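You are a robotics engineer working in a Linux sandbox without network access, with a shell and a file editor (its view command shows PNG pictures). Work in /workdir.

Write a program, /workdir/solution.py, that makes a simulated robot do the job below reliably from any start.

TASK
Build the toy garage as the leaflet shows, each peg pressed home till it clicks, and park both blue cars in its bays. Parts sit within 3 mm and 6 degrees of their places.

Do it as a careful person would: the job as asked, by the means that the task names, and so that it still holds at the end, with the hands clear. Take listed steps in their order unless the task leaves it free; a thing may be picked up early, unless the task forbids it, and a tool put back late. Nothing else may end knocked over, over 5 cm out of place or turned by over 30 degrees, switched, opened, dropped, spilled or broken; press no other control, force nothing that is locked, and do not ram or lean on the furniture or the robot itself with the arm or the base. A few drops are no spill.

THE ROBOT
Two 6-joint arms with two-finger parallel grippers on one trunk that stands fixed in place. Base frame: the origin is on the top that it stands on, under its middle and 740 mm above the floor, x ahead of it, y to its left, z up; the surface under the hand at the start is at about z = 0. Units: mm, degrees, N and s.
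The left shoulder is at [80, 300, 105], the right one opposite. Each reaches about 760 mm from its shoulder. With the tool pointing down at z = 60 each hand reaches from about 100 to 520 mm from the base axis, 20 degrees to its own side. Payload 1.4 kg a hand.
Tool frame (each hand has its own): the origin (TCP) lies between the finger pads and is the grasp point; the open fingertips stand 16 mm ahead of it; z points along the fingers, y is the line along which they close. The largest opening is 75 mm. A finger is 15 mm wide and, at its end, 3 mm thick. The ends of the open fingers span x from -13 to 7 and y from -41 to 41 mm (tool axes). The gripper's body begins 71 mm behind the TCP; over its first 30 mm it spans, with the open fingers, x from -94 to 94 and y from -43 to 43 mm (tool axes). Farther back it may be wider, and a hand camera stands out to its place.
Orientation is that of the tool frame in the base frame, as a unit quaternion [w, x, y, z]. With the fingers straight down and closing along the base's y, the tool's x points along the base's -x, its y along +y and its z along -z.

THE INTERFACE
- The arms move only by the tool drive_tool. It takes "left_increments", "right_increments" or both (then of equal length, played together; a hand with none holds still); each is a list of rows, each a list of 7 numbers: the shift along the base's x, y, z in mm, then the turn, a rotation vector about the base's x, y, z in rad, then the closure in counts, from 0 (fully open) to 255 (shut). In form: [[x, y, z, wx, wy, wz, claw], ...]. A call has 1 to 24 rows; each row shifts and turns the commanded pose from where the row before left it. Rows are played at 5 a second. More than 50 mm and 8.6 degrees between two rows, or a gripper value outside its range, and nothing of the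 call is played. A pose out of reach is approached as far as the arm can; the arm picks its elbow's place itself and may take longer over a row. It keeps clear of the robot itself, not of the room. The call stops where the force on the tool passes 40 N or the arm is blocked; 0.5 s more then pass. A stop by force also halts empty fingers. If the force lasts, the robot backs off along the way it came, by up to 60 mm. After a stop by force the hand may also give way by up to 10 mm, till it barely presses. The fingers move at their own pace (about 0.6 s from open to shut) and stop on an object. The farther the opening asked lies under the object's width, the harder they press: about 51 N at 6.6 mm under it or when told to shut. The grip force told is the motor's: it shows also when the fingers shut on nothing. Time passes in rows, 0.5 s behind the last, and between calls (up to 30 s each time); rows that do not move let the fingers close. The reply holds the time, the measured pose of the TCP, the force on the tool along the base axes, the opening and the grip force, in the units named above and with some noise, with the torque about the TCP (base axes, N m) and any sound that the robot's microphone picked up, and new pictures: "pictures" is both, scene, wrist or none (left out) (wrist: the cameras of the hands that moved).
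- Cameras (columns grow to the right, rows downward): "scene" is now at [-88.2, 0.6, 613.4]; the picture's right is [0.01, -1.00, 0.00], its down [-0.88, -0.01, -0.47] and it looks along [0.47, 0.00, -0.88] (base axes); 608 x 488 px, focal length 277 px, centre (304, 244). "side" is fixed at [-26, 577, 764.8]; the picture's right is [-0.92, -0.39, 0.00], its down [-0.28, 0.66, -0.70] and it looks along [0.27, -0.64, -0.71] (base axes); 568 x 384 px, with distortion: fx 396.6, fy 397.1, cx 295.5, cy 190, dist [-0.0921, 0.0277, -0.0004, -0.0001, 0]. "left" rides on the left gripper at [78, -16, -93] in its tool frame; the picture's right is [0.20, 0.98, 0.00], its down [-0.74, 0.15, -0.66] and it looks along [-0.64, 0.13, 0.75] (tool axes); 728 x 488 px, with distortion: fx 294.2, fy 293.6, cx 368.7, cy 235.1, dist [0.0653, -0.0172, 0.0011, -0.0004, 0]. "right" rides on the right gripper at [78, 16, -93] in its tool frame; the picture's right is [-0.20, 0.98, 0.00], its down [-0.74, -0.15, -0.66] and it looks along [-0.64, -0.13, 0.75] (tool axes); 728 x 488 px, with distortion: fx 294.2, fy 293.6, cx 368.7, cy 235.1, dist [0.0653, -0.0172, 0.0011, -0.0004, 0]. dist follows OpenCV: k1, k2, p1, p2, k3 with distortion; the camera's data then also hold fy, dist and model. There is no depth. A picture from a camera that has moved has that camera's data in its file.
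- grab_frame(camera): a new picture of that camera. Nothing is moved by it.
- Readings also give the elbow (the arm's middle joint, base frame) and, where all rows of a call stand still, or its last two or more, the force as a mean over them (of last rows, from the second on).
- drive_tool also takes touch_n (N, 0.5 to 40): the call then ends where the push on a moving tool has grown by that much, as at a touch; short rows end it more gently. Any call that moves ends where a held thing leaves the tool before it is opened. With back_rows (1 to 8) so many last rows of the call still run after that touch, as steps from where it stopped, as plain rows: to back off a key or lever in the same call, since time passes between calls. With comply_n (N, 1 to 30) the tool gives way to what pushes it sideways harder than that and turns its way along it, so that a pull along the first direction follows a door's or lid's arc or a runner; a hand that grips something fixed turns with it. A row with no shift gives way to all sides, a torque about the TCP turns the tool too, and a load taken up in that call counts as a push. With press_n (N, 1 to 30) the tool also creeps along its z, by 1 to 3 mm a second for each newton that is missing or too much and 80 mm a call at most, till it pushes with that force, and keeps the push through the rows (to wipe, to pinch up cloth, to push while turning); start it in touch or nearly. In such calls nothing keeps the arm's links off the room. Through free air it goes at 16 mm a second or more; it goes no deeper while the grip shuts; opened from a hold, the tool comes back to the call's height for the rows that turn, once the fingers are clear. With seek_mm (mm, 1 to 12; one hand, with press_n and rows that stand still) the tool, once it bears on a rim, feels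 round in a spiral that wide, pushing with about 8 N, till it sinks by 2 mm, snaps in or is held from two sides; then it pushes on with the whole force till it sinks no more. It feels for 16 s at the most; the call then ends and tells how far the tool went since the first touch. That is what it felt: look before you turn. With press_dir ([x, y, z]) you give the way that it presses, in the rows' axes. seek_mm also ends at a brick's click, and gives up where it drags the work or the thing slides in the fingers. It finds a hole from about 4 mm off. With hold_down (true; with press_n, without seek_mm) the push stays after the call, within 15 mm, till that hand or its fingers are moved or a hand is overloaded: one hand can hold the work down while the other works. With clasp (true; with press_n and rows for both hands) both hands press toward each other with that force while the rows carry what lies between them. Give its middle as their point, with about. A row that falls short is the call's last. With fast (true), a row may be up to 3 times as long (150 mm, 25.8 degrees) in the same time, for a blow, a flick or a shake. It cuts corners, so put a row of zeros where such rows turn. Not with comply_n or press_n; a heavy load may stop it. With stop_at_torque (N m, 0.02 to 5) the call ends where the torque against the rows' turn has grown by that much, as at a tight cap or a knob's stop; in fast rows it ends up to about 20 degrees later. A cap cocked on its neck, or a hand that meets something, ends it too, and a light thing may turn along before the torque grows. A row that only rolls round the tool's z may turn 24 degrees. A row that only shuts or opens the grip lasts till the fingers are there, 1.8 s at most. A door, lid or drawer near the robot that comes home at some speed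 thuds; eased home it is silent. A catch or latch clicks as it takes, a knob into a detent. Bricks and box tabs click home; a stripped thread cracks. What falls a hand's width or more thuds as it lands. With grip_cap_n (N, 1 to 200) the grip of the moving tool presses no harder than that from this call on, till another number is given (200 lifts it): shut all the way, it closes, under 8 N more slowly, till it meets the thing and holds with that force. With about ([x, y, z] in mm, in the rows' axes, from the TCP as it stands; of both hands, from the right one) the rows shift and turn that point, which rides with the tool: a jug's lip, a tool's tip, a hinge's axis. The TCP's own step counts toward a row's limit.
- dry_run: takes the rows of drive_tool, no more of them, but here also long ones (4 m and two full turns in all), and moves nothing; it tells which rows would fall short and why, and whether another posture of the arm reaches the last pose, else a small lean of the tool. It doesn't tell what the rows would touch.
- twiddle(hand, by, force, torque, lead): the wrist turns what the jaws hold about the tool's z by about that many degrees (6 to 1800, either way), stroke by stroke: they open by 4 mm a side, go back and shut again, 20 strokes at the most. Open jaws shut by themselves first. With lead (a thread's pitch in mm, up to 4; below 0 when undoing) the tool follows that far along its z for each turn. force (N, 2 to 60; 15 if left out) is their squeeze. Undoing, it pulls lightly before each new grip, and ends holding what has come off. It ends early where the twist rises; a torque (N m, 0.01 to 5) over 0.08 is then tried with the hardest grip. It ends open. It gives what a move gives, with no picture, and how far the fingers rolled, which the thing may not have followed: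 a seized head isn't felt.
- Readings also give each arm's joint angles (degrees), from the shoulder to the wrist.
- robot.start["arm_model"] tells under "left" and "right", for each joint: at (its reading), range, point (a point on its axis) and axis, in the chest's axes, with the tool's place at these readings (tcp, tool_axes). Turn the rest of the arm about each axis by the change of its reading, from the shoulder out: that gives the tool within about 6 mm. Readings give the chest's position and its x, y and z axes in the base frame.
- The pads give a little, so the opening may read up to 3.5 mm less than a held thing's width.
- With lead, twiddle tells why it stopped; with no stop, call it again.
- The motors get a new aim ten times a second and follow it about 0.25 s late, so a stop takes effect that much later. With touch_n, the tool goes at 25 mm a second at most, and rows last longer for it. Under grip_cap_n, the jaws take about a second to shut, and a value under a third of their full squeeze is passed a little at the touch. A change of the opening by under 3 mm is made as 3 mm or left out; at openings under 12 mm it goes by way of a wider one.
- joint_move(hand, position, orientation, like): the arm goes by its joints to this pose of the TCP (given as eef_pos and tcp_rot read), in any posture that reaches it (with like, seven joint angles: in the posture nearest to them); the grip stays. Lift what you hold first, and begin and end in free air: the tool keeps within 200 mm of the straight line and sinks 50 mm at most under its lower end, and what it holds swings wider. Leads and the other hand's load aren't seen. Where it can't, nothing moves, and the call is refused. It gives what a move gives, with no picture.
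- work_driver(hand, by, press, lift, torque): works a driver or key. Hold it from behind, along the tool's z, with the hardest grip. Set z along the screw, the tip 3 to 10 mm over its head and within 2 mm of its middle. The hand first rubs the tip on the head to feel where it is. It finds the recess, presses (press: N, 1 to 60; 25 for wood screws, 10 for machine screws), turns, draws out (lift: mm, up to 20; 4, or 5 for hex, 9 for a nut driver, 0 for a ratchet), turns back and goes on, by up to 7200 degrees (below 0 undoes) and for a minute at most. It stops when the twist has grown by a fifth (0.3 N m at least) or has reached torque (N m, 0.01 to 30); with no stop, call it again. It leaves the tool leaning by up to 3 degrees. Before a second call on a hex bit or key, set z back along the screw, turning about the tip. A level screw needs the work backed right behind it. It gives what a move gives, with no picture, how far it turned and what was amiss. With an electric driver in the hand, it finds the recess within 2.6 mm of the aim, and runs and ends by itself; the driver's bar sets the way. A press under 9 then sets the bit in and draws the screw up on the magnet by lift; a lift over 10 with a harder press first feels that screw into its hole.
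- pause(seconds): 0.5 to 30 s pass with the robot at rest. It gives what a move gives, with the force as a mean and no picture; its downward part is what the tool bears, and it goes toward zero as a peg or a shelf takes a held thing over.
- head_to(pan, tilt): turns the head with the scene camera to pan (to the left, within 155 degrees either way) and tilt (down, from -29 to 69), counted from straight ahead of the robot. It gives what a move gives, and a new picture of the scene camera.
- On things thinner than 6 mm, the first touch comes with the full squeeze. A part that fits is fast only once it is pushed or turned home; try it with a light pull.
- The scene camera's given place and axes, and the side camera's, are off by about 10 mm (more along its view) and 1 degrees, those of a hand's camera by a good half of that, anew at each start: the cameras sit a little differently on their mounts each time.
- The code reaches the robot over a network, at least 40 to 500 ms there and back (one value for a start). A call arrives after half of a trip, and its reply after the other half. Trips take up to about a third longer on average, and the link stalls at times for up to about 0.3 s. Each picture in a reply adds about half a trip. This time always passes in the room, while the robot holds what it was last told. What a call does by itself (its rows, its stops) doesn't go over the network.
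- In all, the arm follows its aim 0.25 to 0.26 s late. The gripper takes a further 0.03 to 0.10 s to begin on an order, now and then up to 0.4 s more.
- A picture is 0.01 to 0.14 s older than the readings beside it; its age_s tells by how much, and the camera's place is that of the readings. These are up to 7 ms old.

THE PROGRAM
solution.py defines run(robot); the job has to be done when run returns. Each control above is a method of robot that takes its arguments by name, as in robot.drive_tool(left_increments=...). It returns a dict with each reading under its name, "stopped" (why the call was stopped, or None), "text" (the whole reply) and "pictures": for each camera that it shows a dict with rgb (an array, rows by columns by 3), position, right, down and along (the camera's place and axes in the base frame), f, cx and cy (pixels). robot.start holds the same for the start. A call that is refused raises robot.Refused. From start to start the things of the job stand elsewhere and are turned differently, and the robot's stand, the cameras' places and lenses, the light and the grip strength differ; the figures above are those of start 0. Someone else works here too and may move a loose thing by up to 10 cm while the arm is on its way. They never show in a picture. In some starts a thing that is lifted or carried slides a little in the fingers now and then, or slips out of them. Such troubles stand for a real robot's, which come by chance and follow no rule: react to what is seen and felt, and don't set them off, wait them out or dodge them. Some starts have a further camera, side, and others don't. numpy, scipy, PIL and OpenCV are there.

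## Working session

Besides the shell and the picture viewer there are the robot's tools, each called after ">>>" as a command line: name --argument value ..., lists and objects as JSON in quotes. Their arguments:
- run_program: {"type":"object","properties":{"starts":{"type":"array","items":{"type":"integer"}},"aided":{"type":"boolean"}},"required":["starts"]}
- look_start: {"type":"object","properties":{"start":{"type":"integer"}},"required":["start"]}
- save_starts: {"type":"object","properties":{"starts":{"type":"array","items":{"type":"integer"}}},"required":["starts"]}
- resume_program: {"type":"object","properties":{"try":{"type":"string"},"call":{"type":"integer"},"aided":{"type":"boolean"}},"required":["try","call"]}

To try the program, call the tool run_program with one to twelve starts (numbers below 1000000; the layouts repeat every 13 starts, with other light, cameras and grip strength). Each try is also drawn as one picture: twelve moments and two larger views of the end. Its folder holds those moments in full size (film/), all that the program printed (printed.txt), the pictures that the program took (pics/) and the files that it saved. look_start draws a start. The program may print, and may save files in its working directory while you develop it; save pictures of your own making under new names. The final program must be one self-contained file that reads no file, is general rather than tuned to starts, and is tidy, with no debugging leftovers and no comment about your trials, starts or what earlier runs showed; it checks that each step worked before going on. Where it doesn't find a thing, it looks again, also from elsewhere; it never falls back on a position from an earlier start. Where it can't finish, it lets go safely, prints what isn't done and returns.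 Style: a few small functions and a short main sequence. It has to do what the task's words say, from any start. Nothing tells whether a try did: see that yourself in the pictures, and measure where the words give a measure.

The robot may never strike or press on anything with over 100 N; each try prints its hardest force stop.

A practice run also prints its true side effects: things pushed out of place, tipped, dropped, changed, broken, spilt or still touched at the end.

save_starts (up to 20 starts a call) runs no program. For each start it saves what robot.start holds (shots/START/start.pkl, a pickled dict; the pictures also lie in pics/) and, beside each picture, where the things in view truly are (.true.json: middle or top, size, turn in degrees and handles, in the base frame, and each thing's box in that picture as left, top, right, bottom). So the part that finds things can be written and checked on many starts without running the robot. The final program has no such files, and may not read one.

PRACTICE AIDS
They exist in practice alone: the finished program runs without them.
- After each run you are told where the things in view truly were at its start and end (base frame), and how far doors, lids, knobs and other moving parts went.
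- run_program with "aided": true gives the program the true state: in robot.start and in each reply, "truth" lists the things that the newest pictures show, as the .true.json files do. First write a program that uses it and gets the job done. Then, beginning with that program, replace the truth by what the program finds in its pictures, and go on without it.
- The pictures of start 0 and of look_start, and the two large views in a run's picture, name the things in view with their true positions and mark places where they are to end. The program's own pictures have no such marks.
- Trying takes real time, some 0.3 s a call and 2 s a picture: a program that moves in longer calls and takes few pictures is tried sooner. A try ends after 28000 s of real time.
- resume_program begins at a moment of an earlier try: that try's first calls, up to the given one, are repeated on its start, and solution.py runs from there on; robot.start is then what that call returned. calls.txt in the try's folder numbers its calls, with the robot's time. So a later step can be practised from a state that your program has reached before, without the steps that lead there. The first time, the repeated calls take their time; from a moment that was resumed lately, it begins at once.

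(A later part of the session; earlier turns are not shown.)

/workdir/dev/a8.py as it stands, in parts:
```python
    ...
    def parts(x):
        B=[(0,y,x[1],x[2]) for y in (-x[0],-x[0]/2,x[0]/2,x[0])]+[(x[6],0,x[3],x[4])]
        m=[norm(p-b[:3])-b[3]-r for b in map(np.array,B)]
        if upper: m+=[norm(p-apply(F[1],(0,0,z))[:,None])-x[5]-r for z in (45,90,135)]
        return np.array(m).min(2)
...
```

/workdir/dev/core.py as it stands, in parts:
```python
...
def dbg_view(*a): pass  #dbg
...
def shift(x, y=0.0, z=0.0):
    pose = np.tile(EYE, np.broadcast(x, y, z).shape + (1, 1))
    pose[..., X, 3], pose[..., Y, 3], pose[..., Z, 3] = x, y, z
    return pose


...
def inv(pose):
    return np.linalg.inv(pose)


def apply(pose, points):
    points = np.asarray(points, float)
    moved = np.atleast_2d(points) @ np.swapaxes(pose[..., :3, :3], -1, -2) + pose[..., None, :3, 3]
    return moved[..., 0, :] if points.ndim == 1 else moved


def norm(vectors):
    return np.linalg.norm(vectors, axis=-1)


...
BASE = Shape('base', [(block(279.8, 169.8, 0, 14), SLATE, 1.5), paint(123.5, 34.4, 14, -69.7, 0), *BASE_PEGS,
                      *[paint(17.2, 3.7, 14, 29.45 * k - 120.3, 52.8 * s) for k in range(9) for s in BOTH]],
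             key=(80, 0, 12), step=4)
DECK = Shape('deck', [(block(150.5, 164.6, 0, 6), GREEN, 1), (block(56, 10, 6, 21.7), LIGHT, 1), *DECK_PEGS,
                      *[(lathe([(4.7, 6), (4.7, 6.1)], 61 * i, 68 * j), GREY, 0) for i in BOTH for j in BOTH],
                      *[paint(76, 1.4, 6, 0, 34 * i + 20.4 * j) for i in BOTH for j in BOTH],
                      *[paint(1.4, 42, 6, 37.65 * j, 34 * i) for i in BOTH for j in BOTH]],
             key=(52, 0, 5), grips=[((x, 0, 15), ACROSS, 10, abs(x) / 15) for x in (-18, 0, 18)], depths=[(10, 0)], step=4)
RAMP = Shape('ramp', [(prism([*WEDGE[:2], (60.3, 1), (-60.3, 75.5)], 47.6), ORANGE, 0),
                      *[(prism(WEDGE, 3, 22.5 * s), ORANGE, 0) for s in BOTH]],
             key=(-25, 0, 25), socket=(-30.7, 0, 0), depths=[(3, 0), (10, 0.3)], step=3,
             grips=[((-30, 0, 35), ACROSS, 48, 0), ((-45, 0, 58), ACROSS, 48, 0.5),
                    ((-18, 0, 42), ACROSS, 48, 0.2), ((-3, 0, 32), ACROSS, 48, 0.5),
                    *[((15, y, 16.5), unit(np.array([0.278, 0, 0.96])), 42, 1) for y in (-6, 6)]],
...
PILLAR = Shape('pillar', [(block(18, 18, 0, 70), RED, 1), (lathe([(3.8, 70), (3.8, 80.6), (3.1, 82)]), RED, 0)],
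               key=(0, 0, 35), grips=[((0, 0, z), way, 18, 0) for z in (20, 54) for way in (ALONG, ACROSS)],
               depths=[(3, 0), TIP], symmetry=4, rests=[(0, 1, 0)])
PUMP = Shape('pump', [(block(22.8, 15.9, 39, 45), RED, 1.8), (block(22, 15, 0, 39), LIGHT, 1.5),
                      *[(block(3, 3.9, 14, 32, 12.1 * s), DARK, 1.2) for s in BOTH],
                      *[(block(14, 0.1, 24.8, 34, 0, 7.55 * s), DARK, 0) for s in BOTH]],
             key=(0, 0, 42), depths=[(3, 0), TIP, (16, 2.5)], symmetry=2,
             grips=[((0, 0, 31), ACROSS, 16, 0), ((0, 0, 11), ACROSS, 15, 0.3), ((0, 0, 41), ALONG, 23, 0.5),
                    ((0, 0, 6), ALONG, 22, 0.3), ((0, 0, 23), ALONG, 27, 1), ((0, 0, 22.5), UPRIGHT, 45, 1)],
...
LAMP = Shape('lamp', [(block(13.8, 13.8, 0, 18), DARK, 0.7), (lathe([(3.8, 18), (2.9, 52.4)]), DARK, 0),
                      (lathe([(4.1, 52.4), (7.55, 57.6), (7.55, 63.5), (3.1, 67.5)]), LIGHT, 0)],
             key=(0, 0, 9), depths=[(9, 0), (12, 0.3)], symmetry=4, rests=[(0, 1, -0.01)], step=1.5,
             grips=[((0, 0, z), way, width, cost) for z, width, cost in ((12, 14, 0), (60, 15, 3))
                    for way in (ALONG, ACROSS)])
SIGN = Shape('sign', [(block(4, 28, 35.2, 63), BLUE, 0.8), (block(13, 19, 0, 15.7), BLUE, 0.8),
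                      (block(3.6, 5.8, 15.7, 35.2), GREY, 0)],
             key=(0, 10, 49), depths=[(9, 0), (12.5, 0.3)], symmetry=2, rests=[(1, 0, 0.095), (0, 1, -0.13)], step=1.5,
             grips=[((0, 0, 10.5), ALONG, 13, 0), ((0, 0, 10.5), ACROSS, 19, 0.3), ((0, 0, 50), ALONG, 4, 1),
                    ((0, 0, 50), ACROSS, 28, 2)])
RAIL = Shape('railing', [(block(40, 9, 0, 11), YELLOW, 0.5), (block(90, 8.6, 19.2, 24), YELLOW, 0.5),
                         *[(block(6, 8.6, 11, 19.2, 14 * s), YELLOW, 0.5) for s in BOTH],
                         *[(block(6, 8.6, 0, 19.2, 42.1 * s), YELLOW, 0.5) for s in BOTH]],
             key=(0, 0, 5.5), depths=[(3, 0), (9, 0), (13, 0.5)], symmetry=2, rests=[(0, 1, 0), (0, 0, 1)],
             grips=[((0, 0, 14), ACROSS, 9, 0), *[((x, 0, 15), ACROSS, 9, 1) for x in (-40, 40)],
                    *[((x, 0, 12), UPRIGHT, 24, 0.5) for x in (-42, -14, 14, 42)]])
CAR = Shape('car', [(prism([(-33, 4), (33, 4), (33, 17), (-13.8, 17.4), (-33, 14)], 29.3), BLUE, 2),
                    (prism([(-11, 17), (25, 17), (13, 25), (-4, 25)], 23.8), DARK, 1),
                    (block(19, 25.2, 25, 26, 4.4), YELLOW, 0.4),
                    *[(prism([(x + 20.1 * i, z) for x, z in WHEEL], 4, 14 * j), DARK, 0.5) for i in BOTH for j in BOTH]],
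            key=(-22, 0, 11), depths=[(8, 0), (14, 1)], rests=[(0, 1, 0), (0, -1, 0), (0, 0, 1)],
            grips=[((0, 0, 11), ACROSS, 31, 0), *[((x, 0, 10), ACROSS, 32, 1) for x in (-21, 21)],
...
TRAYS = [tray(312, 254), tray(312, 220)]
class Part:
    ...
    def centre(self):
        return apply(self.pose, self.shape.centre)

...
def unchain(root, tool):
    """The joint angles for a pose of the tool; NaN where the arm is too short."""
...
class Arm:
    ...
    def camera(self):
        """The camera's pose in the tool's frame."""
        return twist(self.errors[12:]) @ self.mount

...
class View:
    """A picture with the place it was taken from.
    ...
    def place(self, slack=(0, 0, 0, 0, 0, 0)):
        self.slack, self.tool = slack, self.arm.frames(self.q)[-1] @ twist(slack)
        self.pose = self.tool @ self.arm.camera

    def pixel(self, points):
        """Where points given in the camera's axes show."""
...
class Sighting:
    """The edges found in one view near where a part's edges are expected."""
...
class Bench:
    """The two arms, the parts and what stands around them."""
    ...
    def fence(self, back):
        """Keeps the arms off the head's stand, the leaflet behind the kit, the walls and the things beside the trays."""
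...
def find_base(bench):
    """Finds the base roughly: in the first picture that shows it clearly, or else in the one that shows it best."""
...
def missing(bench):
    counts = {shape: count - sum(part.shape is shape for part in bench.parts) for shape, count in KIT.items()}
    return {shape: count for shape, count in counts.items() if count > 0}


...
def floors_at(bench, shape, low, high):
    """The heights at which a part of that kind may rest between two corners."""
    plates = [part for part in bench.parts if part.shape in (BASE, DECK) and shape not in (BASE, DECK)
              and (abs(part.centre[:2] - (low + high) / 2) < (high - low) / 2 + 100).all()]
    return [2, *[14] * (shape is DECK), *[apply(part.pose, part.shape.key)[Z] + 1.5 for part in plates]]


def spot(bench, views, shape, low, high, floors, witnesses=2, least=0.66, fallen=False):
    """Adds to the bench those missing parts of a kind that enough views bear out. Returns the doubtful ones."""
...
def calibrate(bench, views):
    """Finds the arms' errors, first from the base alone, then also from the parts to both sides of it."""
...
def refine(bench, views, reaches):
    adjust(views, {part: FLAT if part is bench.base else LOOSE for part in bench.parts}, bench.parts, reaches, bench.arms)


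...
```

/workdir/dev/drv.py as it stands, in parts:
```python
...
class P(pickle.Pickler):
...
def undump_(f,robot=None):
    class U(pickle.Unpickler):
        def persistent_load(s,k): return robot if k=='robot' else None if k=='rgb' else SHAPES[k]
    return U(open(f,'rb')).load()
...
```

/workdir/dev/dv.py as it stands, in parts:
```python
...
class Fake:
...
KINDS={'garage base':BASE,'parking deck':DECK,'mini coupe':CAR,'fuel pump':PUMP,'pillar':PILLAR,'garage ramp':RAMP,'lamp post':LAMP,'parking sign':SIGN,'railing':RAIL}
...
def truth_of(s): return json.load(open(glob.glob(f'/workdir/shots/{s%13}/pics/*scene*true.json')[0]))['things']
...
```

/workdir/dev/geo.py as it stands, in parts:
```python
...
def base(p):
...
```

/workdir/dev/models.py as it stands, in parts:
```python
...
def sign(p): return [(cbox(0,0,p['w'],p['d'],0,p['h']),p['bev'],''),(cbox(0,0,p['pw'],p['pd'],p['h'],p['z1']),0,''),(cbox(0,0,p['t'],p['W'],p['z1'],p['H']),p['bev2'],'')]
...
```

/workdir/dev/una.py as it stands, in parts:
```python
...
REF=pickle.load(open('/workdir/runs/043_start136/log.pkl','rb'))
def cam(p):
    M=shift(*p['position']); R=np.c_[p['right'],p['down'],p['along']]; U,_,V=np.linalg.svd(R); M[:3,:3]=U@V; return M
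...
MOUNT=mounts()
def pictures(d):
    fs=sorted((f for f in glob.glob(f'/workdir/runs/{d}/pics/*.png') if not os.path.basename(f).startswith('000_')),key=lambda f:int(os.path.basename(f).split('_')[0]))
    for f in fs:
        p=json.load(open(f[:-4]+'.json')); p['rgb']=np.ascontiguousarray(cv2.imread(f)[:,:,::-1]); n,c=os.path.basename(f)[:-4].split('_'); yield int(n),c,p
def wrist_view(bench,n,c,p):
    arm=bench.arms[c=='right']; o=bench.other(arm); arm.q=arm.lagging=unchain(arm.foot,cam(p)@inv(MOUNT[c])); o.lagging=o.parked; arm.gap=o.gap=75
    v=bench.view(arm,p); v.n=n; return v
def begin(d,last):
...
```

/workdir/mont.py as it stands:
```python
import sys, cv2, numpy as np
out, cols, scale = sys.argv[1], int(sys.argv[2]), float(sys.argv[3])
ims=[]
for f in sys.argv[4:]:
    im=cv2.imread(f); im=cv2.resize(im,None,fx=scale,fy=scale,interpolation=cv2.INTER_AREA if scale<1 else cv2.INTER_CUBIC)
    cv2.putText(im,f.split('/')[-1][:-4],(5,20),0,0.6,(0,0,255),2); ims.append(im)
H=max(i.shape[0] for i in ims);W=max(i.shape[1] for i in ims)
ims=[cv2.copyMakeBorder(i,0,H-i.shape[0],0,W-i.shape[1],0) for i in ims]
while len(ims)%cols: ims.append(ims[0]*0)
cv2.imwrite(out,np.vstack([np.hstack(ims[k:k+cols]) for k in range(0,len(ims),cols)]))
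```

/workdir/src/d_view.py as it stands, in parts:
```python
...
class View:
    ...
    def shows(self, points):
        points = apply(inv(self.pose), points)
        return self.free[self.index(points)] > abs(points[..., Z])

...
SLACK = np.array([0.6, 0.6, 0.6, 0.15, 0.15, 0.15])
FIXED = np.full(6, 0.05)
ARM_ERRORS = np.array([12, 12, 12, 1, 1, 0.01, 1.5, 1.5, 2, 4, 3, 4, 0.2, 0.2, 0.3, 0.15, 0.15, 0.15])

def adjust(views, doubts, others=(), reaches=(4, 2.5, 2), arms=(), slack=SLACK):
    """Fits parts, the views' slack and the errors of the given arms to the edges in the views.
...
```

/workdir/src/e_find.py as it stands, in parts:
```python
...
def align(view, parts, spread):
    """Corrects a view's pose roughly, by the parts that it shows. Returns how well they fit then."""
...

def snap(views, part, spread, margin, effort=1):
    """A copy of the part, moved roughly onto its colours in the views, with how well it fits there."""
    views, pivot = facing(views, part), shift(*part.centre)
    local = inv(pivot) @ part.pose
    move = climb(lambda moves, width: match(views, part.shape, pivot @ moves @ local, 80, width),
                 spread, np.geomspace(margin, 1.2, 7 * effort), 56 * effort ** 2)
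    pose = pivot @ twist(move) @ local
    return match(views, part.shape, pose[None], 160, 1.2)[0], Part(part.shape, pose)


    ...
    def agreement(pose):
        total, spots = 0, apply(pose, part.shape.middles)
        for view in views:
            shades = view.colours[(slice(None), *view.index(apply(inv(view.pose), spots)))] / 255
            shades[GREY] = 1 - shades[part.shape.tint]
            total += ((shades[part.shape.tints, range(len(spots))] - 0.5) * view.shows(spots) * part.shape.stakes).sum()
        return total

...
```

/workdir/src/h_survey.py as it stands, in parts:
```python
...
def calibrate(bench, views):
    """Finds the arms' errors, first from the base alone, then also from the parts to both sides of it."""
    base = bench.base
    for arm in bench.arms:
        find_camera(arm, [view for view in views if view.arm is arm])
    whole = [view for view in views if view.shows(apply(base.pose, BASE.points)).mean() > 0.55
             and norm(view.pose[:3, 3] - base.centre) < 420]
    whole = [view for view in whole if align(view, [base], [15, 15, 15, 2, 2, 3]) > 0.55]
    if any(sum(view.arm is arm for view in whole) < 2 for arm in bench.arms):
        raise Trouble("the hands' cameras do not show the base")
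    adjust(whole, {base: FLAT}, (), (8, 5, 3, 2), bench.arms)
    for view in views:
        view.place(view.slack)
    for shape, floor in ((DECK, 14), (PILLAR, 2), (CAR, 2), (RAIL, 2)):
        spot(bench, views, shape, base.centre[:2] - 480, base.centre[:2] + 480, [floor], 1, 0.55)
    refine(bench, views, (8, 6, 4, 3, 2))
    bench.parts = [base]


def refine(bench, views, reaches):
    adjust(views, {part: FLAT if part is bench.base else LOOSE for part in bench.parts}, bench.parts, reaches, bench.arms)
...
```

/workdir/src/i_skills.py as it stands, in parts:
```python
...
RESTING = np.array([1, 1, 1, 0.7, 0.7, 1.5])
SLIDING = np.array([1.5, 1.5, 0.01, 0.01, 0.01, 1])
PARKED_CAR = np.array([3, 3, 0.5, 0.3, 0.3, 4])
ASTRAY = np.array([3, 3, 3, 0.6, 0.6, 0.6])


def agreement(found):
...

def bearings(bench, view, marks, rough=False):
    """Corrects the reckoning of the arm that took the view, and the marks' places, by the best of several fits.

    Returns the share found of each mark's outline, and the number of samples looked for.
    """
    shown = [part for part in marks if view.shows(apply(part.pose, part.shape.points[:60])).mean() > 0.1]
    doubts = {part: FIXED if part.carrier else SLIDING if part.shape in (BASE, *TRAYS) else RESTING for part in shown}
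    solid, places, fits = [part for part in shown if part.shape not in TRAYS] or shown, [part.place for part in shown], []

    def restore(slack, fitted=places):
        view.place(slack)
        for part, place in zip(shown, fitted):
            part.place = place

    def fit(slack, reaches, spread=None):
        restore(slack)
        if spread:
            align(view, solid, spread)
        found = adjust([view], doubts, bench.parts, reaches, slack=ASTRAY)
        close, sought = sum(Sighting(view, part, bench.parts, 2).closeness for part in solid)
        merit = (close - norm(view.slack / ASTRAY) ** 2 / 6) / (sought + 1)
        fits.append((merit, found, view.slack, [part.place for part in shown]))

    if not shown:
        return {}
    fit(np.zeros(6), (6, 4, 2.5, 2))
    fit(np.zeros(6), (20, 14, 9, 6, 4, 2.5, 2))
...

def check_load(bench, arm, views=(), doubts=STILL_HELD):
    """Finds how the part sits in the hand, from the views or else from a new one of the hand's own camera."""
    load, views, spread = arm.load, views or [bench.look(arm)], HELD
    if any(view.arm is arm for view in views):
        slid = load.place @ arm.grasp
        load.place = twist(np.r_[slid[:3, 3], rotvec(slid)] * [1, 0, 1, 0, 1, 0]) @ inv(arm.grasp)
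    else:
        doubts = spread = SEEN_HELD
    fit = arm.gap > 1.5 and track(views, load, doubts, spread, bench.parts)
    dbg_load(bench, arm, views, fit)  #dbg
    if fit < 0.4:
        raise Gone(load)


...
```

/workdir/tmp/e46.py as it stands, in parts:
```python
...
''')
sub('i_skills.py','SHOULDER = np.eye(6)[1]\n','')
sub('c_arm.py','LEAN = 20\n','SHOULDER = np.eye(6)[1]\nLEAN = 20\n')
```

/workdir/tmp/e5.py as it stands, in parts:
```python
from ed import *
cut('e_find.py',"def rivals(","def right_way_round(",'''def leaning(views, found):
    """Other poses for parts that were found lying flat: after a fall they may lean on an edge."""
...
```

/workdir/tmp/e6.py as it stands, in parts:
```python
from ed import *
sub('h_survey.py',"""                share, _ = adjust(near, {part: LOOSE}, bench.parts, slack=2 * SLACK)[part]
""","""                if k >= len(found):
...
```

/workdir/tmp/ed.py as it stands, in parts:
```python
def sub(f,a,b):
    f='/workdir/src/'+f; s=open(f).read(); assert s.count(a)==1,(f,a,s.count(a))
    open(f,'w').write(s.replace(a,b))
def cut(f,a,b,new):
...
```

View /workdir/tmp/m.png

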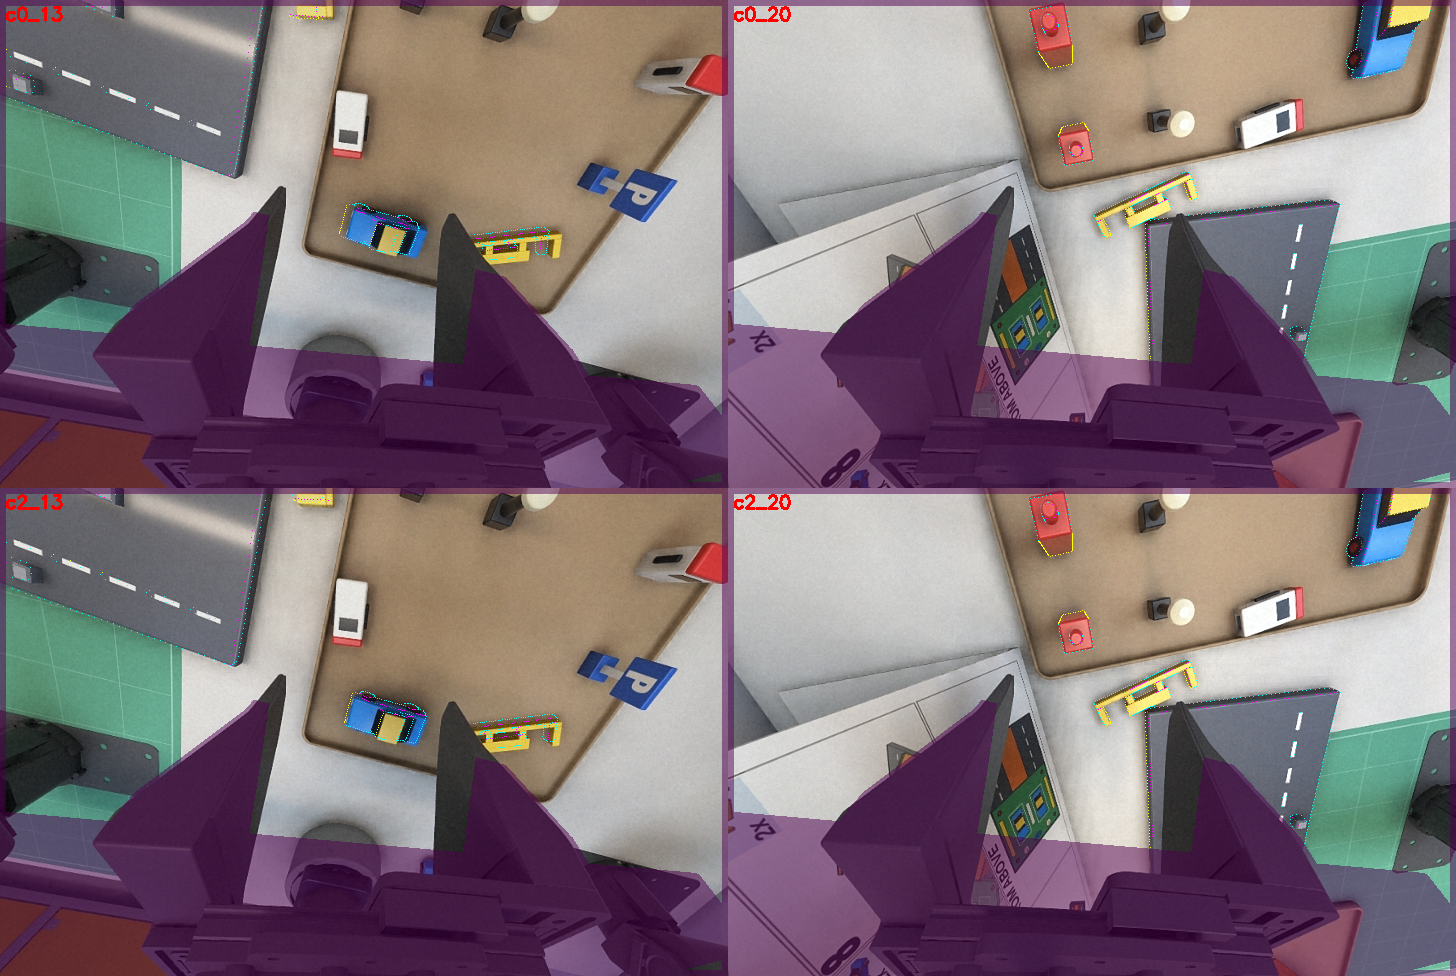

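```bash
cd /workdir; ls -d runs/0[34]* | tr '\n' ' '; df -h . | tail -1; grep -n "def truth_part" -A22 dev/dv.py; cd dev; cat > b13.py <<'E'
from una import *
core.dbg=lambda *a:None
bench,views,pics=begin('042_start136',116); calibrate(bench,views)
low, high = np.array([-60, bench.middle - 520]), np.array([520, bench.middle + 480])
for shape in missing(bench): spot(bench, views, shape, low, high, [14 if shape is DECK else 2])
for n,c,p in pics:
    if n>267: break
    views.append(wrist_view(bench,n,c,p))
del views[:-24]
keep=list(bench.parts)
for shape in (SIGN,CAR,PUMP,LAMP,PILLAR,RAIL,RAMP):
  for target in (np.array([465,378.]),np.array([465,200.])):
    bench.parts=[p for p in keep if p.shape is not shape]; n=len(bench.parts); lo,hi=target-[40,170],target+170
    d=spot(bench,views,shape,lo,hi,floors_at(bench,shape,lo,hi),fallen=True)
    for p in d: print('doubtful',p.shape.name,p.centre.round(),np.round(p.quality,2))
    for p in bench.parts[n:]: print('ACCEPTED',p.shape.name,p.centre.round(),np.round(p.quality,2))
E
python b13.py
```

```text
runs/030_start73 runs/031_start73 runs/032_start73 runs/033_start74 runs/033_start75 runs/033_start76 runs/033_start77 runs/033_start78 runs/033_start79 runs/033_start80 runs/033_start81 runs/033_start82 runs/033_start86 runs/034_start0 runs/035_start78 runs/035_start81 runs/035_start82 runs/035_start83 runs/035_start84 runs/035_start85 runs/035_start86 runs/035_start87 runs/035_start88 runs/035_start89 runs/036_start100 runs/036_start101 runs/036_start102 runs/036_start103 runs/036_start104 runs/036_start105 runs/036_start106 runs/036_start107 runs/036_start108 runs/036_start109 runs/037_start100 runs/037_start102 runs/037_start106 runs/037_start90 runs/037_start91 runs/037_start92 runs/037_start94 runs/037_start95 runs/037_start96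 runs/037_start97 runs/038_start110 runs/038_start111 runs/038_start112 runs/038_start113 runs/038_start114 runs/038_start115 runs/038_start116 runs/038_start117 runs/038_start118 runs/038_start119 runs/039_start119 runs/039_start96 runs/040_start119 runs/040_start120 runs/040_start121 runs/040_start122 runs/040_start123 runs/040_start124 runs/040_start125 runs/040_start126 runs/040_start127 runs/040_start128 runs/041_start122 runs/042_start130 runs/042_start131 runs/042_start132 runs/042_start133 runs/042_start134 runs/042_start135 runs/042_start136 runs/042_start137 runs/042_start138 runs/042_start139 runs/043_start136 /dev/vda        252G   16G   66G  19% /
24:def truth_part(t,sg=1):
25-    S=KINDS[t['name']]; return Part(S,shift(*t['centre'])@turn(Z,t['yaw'])@turn(X,sg*t['tilt'])@shift(*-S.centre))
26-def six(M): return np.r_[M[:3,3],rotvec(M)]
27-class Spy:
28-    """Wraps the robot; logs each call."""
29-    def __init__(s,robot,keep=True):
30-        s.r=robot; s.start=robot.start; s.Refused=robot.Refused; s.log=[('start',{},robot.start)]; s.keep=keep; s.n=0; s.truth=robot.start.get('truth'); s.last=robot.start
31-    def __getattr__(s,name):
32-        f=getattr(s.r,name)
33-        def g(**k):
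34-            r=f(**k); s.n+=1
35-            if name=='dry_run': s.log.append((name,{},dict(text=r['text'],pictures={}))); return r
36-            s.last=r
37-            if r.get('truth'): s.truth=r['truth']
38-            s.log.append((name,k,r if s.keep else dict(r,pictures={c:dict(p,rgb=None) for c,p in r['pictures'].items()}))); return r
39-        return g
40-class Replay:
41-    def __init__(s,log): s.log=log; s.k=0; s.start=log[0][2]
42-    def __getattr__(s,name):
43-        def g(**k):
44-            s.k+=1; assert s.log[s.k][0]==name,(s.k,name,s.log[s.k][0]); return s.log[s.k][2]
45-        return g
46-import glob
ACCEPTED sign [488. 199.  22.] [1.18 0.31 0.7  2.   0.13]
doubtful lamp [473. 346.  28.] [1.92 0.45 0.58 1.   0.44]
ACCEPTED pillar [414.  40.  40.] [2.93 0.72 0.84 2.   0.73]
```

```bash
cd /workdir/dev; cat > b14.py <<'E'
from drv import *
Q={}
for f in sorted(glob.glob('/workdir/runs/0[234]*/cp*.pkl')):
    try: b=undump_(f)
    except Exception: continue
    for p in b.parts:
        q=getattr(p,'quality',None)
        if q is not None and len(q)==5: Q.setdefault(p.shape.name,{})[tuple(np.round(q,3))]=f[14:]
for k,v in Q.items():
    a=np.array(list(v)); print(k,len(a),'coverage',np.sort(a[:,4])[:8].round(2),'score',np.sort(a[:,1])[:5].round(2),'total',np.sort(a[:,0])[:5].round(2), list(v.values())[a[:,4].argmin()])
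E
python b14.py
cat > cb.py <<'E'
# calibration benchmark on recorded surveys
from una import *
core.dbg=lambda *a:None
import importlib
def survey_of(d):
    bench=Bench(Fake(REF[0][2])); far=[]; rest=[]
    for n,c,p in pictures(d):
        if c in('scene','side'):
            if rest: break
            far.append(View(p)); continue
        if not rest:
            core.distant_views=lambda r:far
            bench.base=find_base(bench); bench.parts,bench.middle=[bench.base],bench.base.centre[1]; bench.fence(440)
        rights=sum(r[1]=='right' for r in rest)
        if rights and (c=='left' or rights>=8+2*(bench.middle<-100) or p['position'][2]<160): break
        rest.append((n,c,p))
    views=[wrist_view(bench,*r) for r in rest]; prev={a:a.parked for a in bench.arms}
    for v in views:
        s=np.sign(v.q-prev[v.arm]); prev[v.arm]=v.q; v.q=v.q-s*BACKLASH; v.place()
    return bench,views
def shares(bench,views):
    out=[]
    for v in views:
        S=[Sighting(v,p,bench.parts,2) for p in bench.parts]; h,c=sum(s.hits for s in S if s.count),sum(s.count for s in S)
        out.append(h/max(c,1) if c>60 else np.nan)
    return np.array(out)
def test(d):
    bench,views=survey_of(d); t=time.time(); calibrate(bench,views); t=time.time()-t
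    low, high = np.array([-60, bench.middle - 520]), np.array([520, bench.middle + 480])
    for shape in missing(bench): spot(bench, views, shape, low, high, [14 if shape is DECK else 2])
    refine(bench,views,(3,2)); refine(bench,views,(3,2))
    T=[x for x in truth_of(int(d.split('start')[1])) if x['name'] in KINDS]; A=[];B=[]
    for p in bench.parts:
        c=[x['centre'] for x in T if KINDS[x['name']] is p.shape]
        if c:
            c=min(c,key=lambda c:norm(p.centre-c))
            if norm(p.centre-c)<40: A.append(p.centre);B.append(c)
    A,B=np.array(A),np.array(B,float); R=Rotation.align_vectors(B-B.mean(0),A-A.mean(0))[0]; e=norm(R.apply(A-A.mean(0))-(B-B.mean(0)))
    s=shares(bench,views); q=np.array([p.quality for p in bench.parts[1:]])
    print(f"{d} t{t:.0f} views {np.nanmean(s):.3f} bad {np.sum(s<0.7)} worst {np.sort(s)[:3].round(2)} slack {np.sqrt(np.mean([(v.slack/SLACK)**2 for v in views])):.2f} err {np.sqrt((e**2).mean()):.2f} {e.max():.1f} minshare {q[:,2].min():.2f} mincov {q[:,4].min():.2f} missing {[x.name for x in missing(bench)]}",flush=True)
if __name__=='__main__':
    for d in sys.argv[1:]:
        try: test(d)
        except Trouble as e: print(d,'TROUBLE',e,flush=True)
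E
export OMP_NUM_THREADS=1 OPENBLAS_NUM_THREADS=1; (python cb.py $(cd ../runs; ls -d 042_start13[0-4] 038_start11[0-4]) > ../tmp/old1.txt &  python cb.py $(cd ../runs; ls -d 042_start13[5-9] 038_start11[5-8] 043*) > ../tmp/old2.txt; wait); cat ../tmp/old1.txt ../tmp/old2.txt
```

```text
deck 67 coverage [0.75 0.76 0.77 0.78 0.78 0.79 0.79 0.79] score [0.54 0.58 0.66 0.68 0.68] total [2.8  2.92 3.06 3.06 3.07] 040_start120/cp0857.pkl
pillar 275 coverage [0.65 0.7  0.7  0.71 0.71 0.72 0.72 0.72] score [0.43 0.58 0.6  0.6  0.61] total [2.62 2.7  2.8  2.9  2.95] 025_start41/cp0764.pkl
car 140 coverage [0.45 0.48 0.48 0.49 0.51 0.53 0.54 0.54] score [0.34 0.36 0.36 0.37 0.38] total [2.04 2.04 2.26 2.31 2.31] 025_start40/cp0832.pkl
sign 68 coverage [0.5  0.52 0.53 0.53 0.54 0.54 0.54 0.55] score [0.43 0.47 0.53 0.54 0.54] total [2.43 2.51 2.56 2.56 2.59] 028_start69/cp0921.pkl
railing 141 coverage [0.21 0.45 0.48 0.52 0.52 0.54 0.58 0.58] score [0.33 0.39 0.51 0.52 0.53] total [0.8  2.26 2.28 2.35 2.4 ] 040_start119/cp1196.pkl
pump 149 coverage [0.24 0.24 0.34 0.37 0.4  0.4  0.41 0.42] score [0.4  0.43 0.45 0.47 0.47] total [1.99 2.12 2.17 2.19 2.29] 037_start100/cp1217.pkl
lamp 138 coverage [0.38 0.44 0.46 0.48 0.48 0.49 0.49 0.5 ] score [0.49 0.49 0.5  0.56 0.59] total [1.95 2.06 2.22 2.32 2.39] 028_start69/cp0921.pkl
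ramp 75 coverage [0.77 0.78 0.78 0.85 0.86 0.88 0.89 0.9 ] score [0.58 0.59 0.6  0.6  0.6 ] total [2.99 3.04 3.08 3.15 3.15] 025_start50/cp0909.pkl
038_start110 t9 views 0.893 bad 0 worst [0.79 0.82 0.83] slack 0.99 err 1.23 1.9 minshare 0.78 mincov 0.54 missing ['car']
038_start111 t11 views 0.893 bad 0 worst [0.77 0.8  0.84] slack 1.32 err 1.81 3.8 minshare 0.83 mincov 0.55 missing []
038_start112 t9 views 0.897 bad 1 worst [0.64 0.81 0.85] slack 1.28 err 1.43 2.5 minshare 0.82 mincov 0.59 missing ['railing']
038_start113 t10 views 0.908 bad 0 worst [0.81 0.85 0.85] slack 0.81 err 1.72 3.2 minshare 0.82 mincov 0.39 missing []
038_start114 t10 views 0.902 bad 1 worst [0.69 0.82 0.86] slack 1.17 err 1.22 2.3 minshare 0.80 mincov 0.53 missing []
042_start130 t9 views 0.890 bad 0 worst [0.75 0.84 0.85] slack 0.95 err 1.57 3.0 minshare 0.79 mincov 0.54 missing []
042_start131 t10 views 0.903 bad 0 worst [0.77 0.84 0.85] slack 1.02 err 1.26 2.2 minshare 0.77 mincov 0.51 missing []
042_start132 t9 views 0.897 bad 0 worst [0.79 0.81 0.82] slack 0.80 err 1.13 2.0 minshare 0.77 mincov 0.47 missing ['pillar']
042_start133 t10 views 0.922 bad 0 worst [0.85 0.86 0.89] slack 1.07 err 1.70 3.4 minshare 0.83 mincov 0.56 missing []
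042_start134 t10 views 0.897 bad 0 worst [0.83 0.83 0.85] slack 0.92 err 1.20 2.4 minshare 0.79 mincov 0.49 missing []
038_start115 t8 views 0.889 bad 1 worst [0.68 0.79 0.84] slack 1.21 err 1.53 3.3 minshare 0.81 mincov 0.53 missing ['car']
038_start116 t10 views 0.909 bad 0 worst [0.75 0.83 0.85] slack 0.89 err 1.37 2.5 minshare 0.83 mincov 0.43 missing ['car']
038_start117 t11 views 0.920 bad 0 worst [0.84 0.86 0.88] slack 0.77 err 1.34 2.5 minshare 0.86 mincov 0.56 missing []
038_start118 t11 views 0.890 bad 0 worst [0.75 0.81 0.85] slack 1.03 err 1.21 2.0 minshare 0.83 mincov 0.54 missing []
042_start135 t10 views 0.909 bad 0 worst [0.82 0.85 0.87] slack 0.92 err 1.37 2.9 minshare 0.81 mincov 0.58 missing []
042_start136 t8 views 0.823 bad 3 worst [0.5  0.51 0.53] slack 1.48 err 2.40 6.8 minshare 0.72 mincov 0.46 missing ['car']
042_start137 t10 views 0.889 bad 1 worst [0.57 0.81 0.86] slack 1.07 err 1.56 3.1 minshare 0.80 mincov 0.50 missing []
042_start138 t7 views 0.914 bad 0 worst [0.85 0.85 0.86] slack 1.06 err 1.43 2.2 minshare 0.79 mincov 0.55 missing ['pillar', 'railing', 'pump']
042_start139 t8 views 0.916 bad 0 worst [0.82 0.83 0.89] slack 0.95 err 1.81 3.5 minshare 0.86 mincov 0.59 missing ['railing', 'pump']
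043_start136 t9 views 0.905 bad 0 worst [0.8  0.84 0.85] slack 1.08 err 1.37 2.1 minshare 0.84 mincov 0.52 missing ['car']
```

```bash
cd /workdir/tmp; cp -r ../src src_042; cat > e15b.py <<'E'
from ed import *
cut('i_skills.py','def bearings(','def check_load(','''def bearings(bench, view, marks, rough=False):
    """Corrects the reckoning of the arm that took the view, and the marks' places, if the view bears that out.

    Returns the share found of each mark's outline, and the number of samples looked for.
    """
    places = {part: part.place for part in in_sight(view, marks)}
    doubts = {part: FIXED if part.carrier else SLIDING if part.shape in (BASE, *TRAYS) else RESTING for part in places}
    found = locate(view, doubts, bench.parts, rough)
    dbg_view(bench, view, found)  #dbg
    if agreement(found) > 0:
        view.arm.drift = view.tool @ inv(view.arm.pose) @ view.arm.drift
    else:
        for part, place in places.items():
            part.place = place
    view.place(np.zeros(6))
    return found


''')
sub('i_skills.py','ASTRAY = np.array([3, 3, 3, 0.6, 0.6, 0.6])\n','')
sub('d_view.py','FIXED = np.full(6, 0.05)\n','ASTRAY = np.array([3, 3, 3, 0.6, 0.6, 0.6])\nFIXED = np.full(6, 0.05)\n')
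sub('e_find.py','''def snap(views''','''def in_sight(view, parts):
    return [part for part in parts if view.shows(apply(part.pose, part.shape.points[:60])).mean() > 0.1]


def locate(view, doubts, others, rough):
    """Fits a view and the parts in doubt to each other, from several beginnings. Returns what the best fit has found."""
    solid = [part for part in doubts if part.shape not in TRAYS] or list(doubts)
    start, places, fits = np.array(view.slack, float), [part.place for part in doubts], []

    def restore(slack, fitted):
        view.place(slack)
        for part, place in zip(doubts, fitted):
            part.place = place

    def fit(slack, reaches, spread=None):
        restore(slack, places)
        if spread:
            align(view, solid, spread)
        found = adjust([view], doubts, others, reaches, slack=ASTRAY)
        close, sought = sum(Sighting(view, part, others, 2).closeness for part in solid)
        merit = (close - norm(view.slack / ASTRAY) ** 2 / 6) / (sought + 1)
        fits.append((merit, found, view.slack, [part.place for part in doubts]))

    if not doubts:
        return {}
    fit(start, (6, 4, 2.5, 2))
    fit(start, (20, 14, 9, 6, 4, 2.5, 2))
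    if rough:
        fit(start, (12, 8, 5, 3, 2), [5, 5, 5, 1, 1, 1])
    for nearer in (-6, 6):
        fit(max(fits, key=first)[2] + np.r_[nearer * view.arm.camera[:3, Z], 0, 0, 0], (14, 9, 6, 4, 2.5, 2))
    _, found, slack, fitted = max(fits, key=first)
    restore(slack, fitted)
    return found


def snap(views''')
sub('h_survey.py','''    refine(bench, views, (8, 6, 4, 3, 2))
''','''    refine(bench, views, (8, 6, 4, 3, 2))
    for view in views:  # one that has caught on to a wrong edge would lead the others astray
        locate(view, dict.fromkeys(in_sight(view, bench.parts), FIXED), bench.parts, True)
    refine(bench, views, (3, 3, 2, 2))
''')
E
python e15b.py; cd ..; python build.py; cd dev; export OMP_NUM_THREADS=1 OPENBLAS_NUM_THREADS=1; (python cb.py 042_start136 042_start137 038_start112 038_start114 038_start115 > ../tmp/new1.txt &  python cb.py 038_start111 042_start130 042_start138 042_start139 043_start136 > ../tmp/new2.txt; wait); cat ../tmp/new1.txt ../tmp/new2.txt
```

```text
042_start136 t16 views 0.905 bad 0 worst [0.81 0.81 0.83] slack 1.06 err 1.40 2.2 minshare 0.82 mincov 0.51 missing ['car']
042_start137 t17 views 0.889 bad 1 worst [0.54 0.83 0.85] slack 1.01 err 1.40 2.6 minshare 0.80 mincov 0.50 missing []
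038_start112 t16 views 0.912 bad 0 worst [0.79 0.84 0.86] slack 1.17 err 1.39 2.4 minshare 0.82 mincov 0.59 missing ['railing']
038_start114 t18 views 0.912 bad 0 worst [0.82 0.86 0.86] slack 0.99 err 1.18 2.3 minshare 0.80 mincov 0.53 missing []
038_start115 t16 views 0.905 bad 0 worst [0.8  0.83 0.84] slack 0.97 err 1.47 3.2 minshare 0.83 mincov 0.53 missing []
038_start111 t19 views 0.900 bad 0 worst [0.81 0.84 0.86] slack 1.11 err 1.63 3.2 minshare 0.83 mincov 0.55 missing []
042_start130 t15 views 0.890 bad 0 worst [0.75 0.84 0.84] slack 0.95 err 1.61 3.1 minshare 0.79 mincov 0.54 missing []
042_start138 t14 views 0.913 bad 0 worst [0.85 0.85 0.86] slack 1.07 err 1.46 2.3 minshare 0.77 mincov 0.55 missing ['pillar', 'railing', 'pump']
042_start139 t14 views 0.915 bad 0 worst [0.82 0.84 0.88] slack 0.95 err 1.79 3.4 minshare 0.86 mincov 0.59 missing ['railing', 'pump']
043_start136 t17 views 0.905 bad 0 worst [0.8  0.84 0.85] slack 1.08 err 1.35 2.1 minshare 0.84 mincov 0.52 missing ['car']
```

```bash
cd /workdir/dev; export OMP_NUM_THREADS=1 OPENBLAS_NUM_THREADS=1; (nohup python cb.py $(cd ../runs; ls -d 033_* 035_start8[3-9] 036_*) > ../tmp/new1.txt 2>&1 &) ; (nohup python cb.py $(cd ../runs; ls -d 037_start9* 040_* 042_start13[1-5] 038_start11[03678]) > ../tmp/new2.txt 2>&1 &); cat > b15.py <<'E'
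from una import *
ims=[]
for n,c,p in pictures('042_start136'):
    if n<770: continue
    v=View(p); P=apply(inv(v.pose),np.array([350,20,25.]))
    u=v.pixel(P)
    if P[2]>0 and 0<u[0]<728 and 0<u[1]<488:
        h=int(np.clip(294*90/P[2],30,120)); im=cv2.getRectSubPix(p['rgb'],(2*h,2*h),(float(u[0]),float(u[1]))); im=cv2.resize(im,(300,300),interpolation=cv2.INTER_CUBIC)
        cv2.putText(im,f'{n}{c[0]}',(4,20),0,0.7,(255,0,0),2); ims.append(im)
while len(ims)%6: ims.append(ims[0]*0)
cv2.imwrite('/workdir/tmp/m.png',np.vstack([np.hstack(ims[k:k+6]) for k in range(0,len(ims),6)])[:,:,::-1])
E
python b15.py; grep -n "railing" ../runs/040_start119/out.txt | grep -v "look\|track" | tail -20 | cut -c1-200
```

```text
620:== checkpoint 1138 railing cpu 134 clock 1409.2
621:pick railing [198.53  43.34   4.38] right (np.int64(24), np.int64(37)) [-0.   -0.01 -1.  ]
628:a railing is not where it was
629:  search [220.    63.77  15.  ] 1 {'railing': 1} 0
630:  search [225.38 -64.85  81.44] 1 {'railing': 1} 6
631:  search [215.19  96.77   2.41] 1 {'railing': 1} 5
632:== checkpoint 1180 railing cpu 179 clock 1518.6
633:pick railing [217.53  86.72   0.13] left (np.int64(9), np.int64(22)) [ 0.11  0.09 -0.99]
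642:== checkpoint 1196 railing cpu 182 clock 1545.2
643:pick railing [217.08  87.17   0.41] left (np.int64(9), np.int64(22)) [ 0.11  0.09 -0.99]
656:a railing is not where it was
657:  search [180.   103.77  15.  ] 1 {'railing': 1} 0
658:  search [217.72  -7.57 113.64] 1 {'railing': 1} 6
659:== checkpoint 1236 railing cpu 199 clock 1600.8
660:pick railing [ 217.39 -123.57    8.62] right (np.int64(24), np.int64(37)) [ 0.   -0.01 -1.  ]
764:== checkpoint 1379 railing cpu 220 clock 1783.7
765:pick railing [215.22  96.49   3.95] right (np.int64(24), np.int64(37)) [-0.  0. -1.]
```

View /workdir/tmp/m.png

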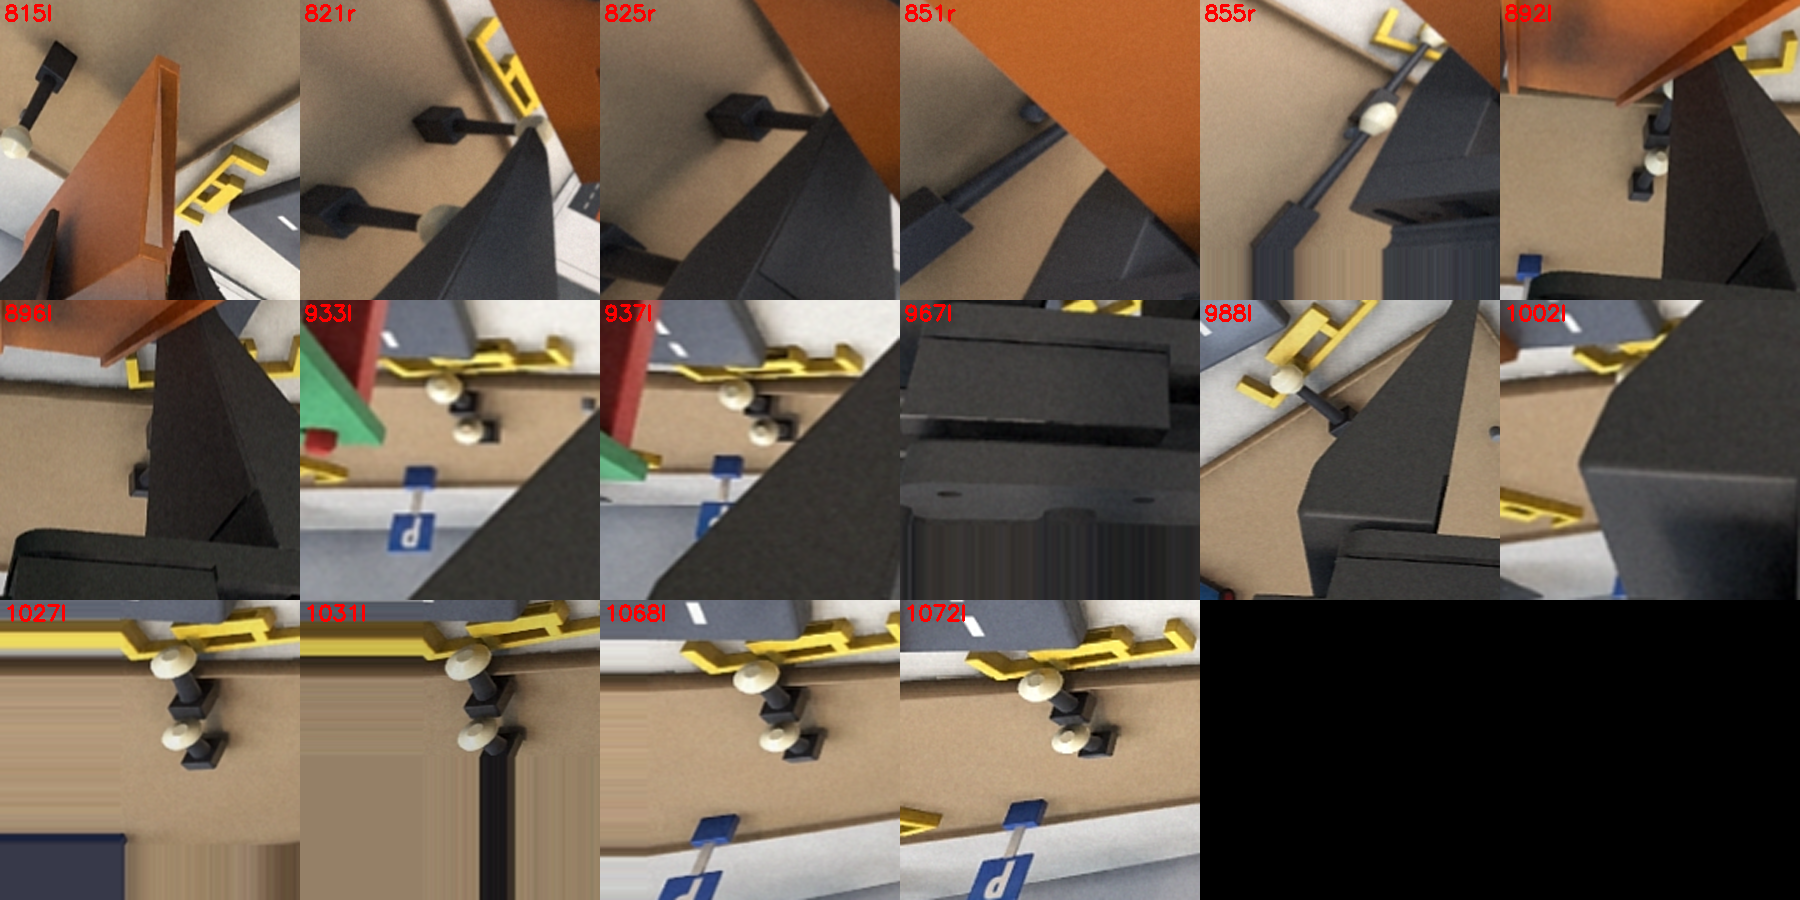

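```bash
cd /workdir; P=runs/042_start136/pics; python mont.py tmp/m.png 3 0.8 $P/788_left.png $P/808_left.png $P/815_left.png $P/821_right.png $P/825_right.png $P/851_right.png $P/855_right.png $P/863_left.png $P/868_left.png; cd dev; cat > b10.py <<'E'
from una import *
for n,c,p in pictures('042_start136'):
    if 780<n<900:
        T=cam(p)@inv(MOUNT[c]); foot=shift(60,300 if c=='left' else -300,0); print(n,c,'cam',cam(p)[:3,3].round(),'tcp',T[:3,3].round(),'z',T[:3,2].round(2),'x',T[:3,0].round(2),unchain(foot,T).round())
E
python b10.py; sed -n 745,800p ../runs/042_start136/calls.txt | grep -v dry | tr '\n' ';'
```

```text
788 left cam [276. 444. 132.] tcp [225. 548.  93.] z [-0.15  0.51 -0.85] x [ 0.29 -0.8  -0.53] [ 48.  -6. 119.  49.  27. -57.]
792 left cam [268. 466. 101.] tcp [217. 571.  64.] z [-0.14  0.53 -0.84] x [ 0.3  -0.78 -0.54] [ 53.  -3. 124.  38.  25. -52.]
808 left cam [267. 476. 119.] tcp [216. 581.  82.] z [-0.13  0.52 -0.84] x [ 0.3  -0.79 -0.54] [ 54.  -3. 119.  41.  25. -51.]
815 left cam [152. -43. 180.] tcp [258.  -2. 135.] z [ 0.57 -0.08 -0.82] x [-0.75 -0.45 -0.48] [-63.   0. 105.  52.  28. -83.]
821 right cam [252. -94. 164.] tcp [327.   0. 134.] z [-0.05  0.97 -0.24] x [-0.99 -0.08 -0.11] [ 24.  13. 125. -13.  65.  51.]
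825 right cam [251. -57. 150.] tcp [326.  38. 121.] z [-0.05  0.97 -0.23] x [-0.99 -0.08 -0.1 ] [ 29.  18. 124. -25.  61.  59.]
851 right cam [248. -39. 149.] tcp [323.  56. 119.] z [-0.05  0.97 -0.24] x [-0.99 -0.08 -0.1 ] [ 32.  20. 123. -25.  58.  61.]
855 right cam [255. -68. 290.] tcp [313.  33. 246.] z [-0.1   0.99 -0.01] x [-0.94 -0.09  0.34] [ 29.  10. 125. -42.  67. 108.]
863 left cam [326. 176. 217.] tcp [268.  79. 263.] z [ 0.09 -0.99  0.04] x [ 0.93  0.07 -0.35] [-21. -43. 155. -27. -63.  65.]
868 left cam [338. 136. 223.] tcp [276.  40. 268.] z [ 0.07 -1.    0.06] x [ 0.95  0.05 -0.32] [-31. -35. 152. -33. -55.  67.]
886 left cam [340. 116. 221.] tcp [280.  20. 268.] z [ 0.08 -0.99  0.07] x [ 0.94  0.06 -0.33] [-35. -31. 150. -36. -50.  66.]
892 left cam [282. 268. 186.] tcp [297. 185.  97.] z [ 0.04 -0.05 -1.  ] x [ 0.06  1.   -0.05] [-34.  -0. 111.  66.  -1.  60.]
896 left cam [273. 279. 165.] tcp [287. 196.  77.] z [ 0.03 -0.05 -1.  ] x [ 0.06  1.   -0.05] [-32.  -2. 118.  62.  -2.  61.]
745 1114.4 s drive_tool;747 1115.6 s drive_tool;749 1118.8 s drive_tool;751 1120.3 s drive_tool;753 1121.3 s drive_tool;755 1124.5 s drive_tool;757 1125.5 s drive_tool;759 1132.0 s drive_tool;761 1133.6 s drive_tool;763 1134.6 s drive_tool;765 1135.8 s drive_tool;767 1141.0 s drive_tool;769 1142.0 s drive_tool;771 1145.6 s drive_tool;773 1146.6 s drive_tool;775 1148.8 s drive_tool;777 1150.6 s drive_tool;779 1152.6 s drive_tool;781 1154.6 s drive_tool;783 1156.6 s drive_tool;785 1157.8 s drive_tool;787 1161.2 s drive_tool;789 1162.7 s drive_tool;791 1163.7 s drive_tool;793 1164.9 s drive_tool;795 1169.3 s drive_tool;797 1174.8 s drive_tool;799 1175.8 s drive_tool;
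```

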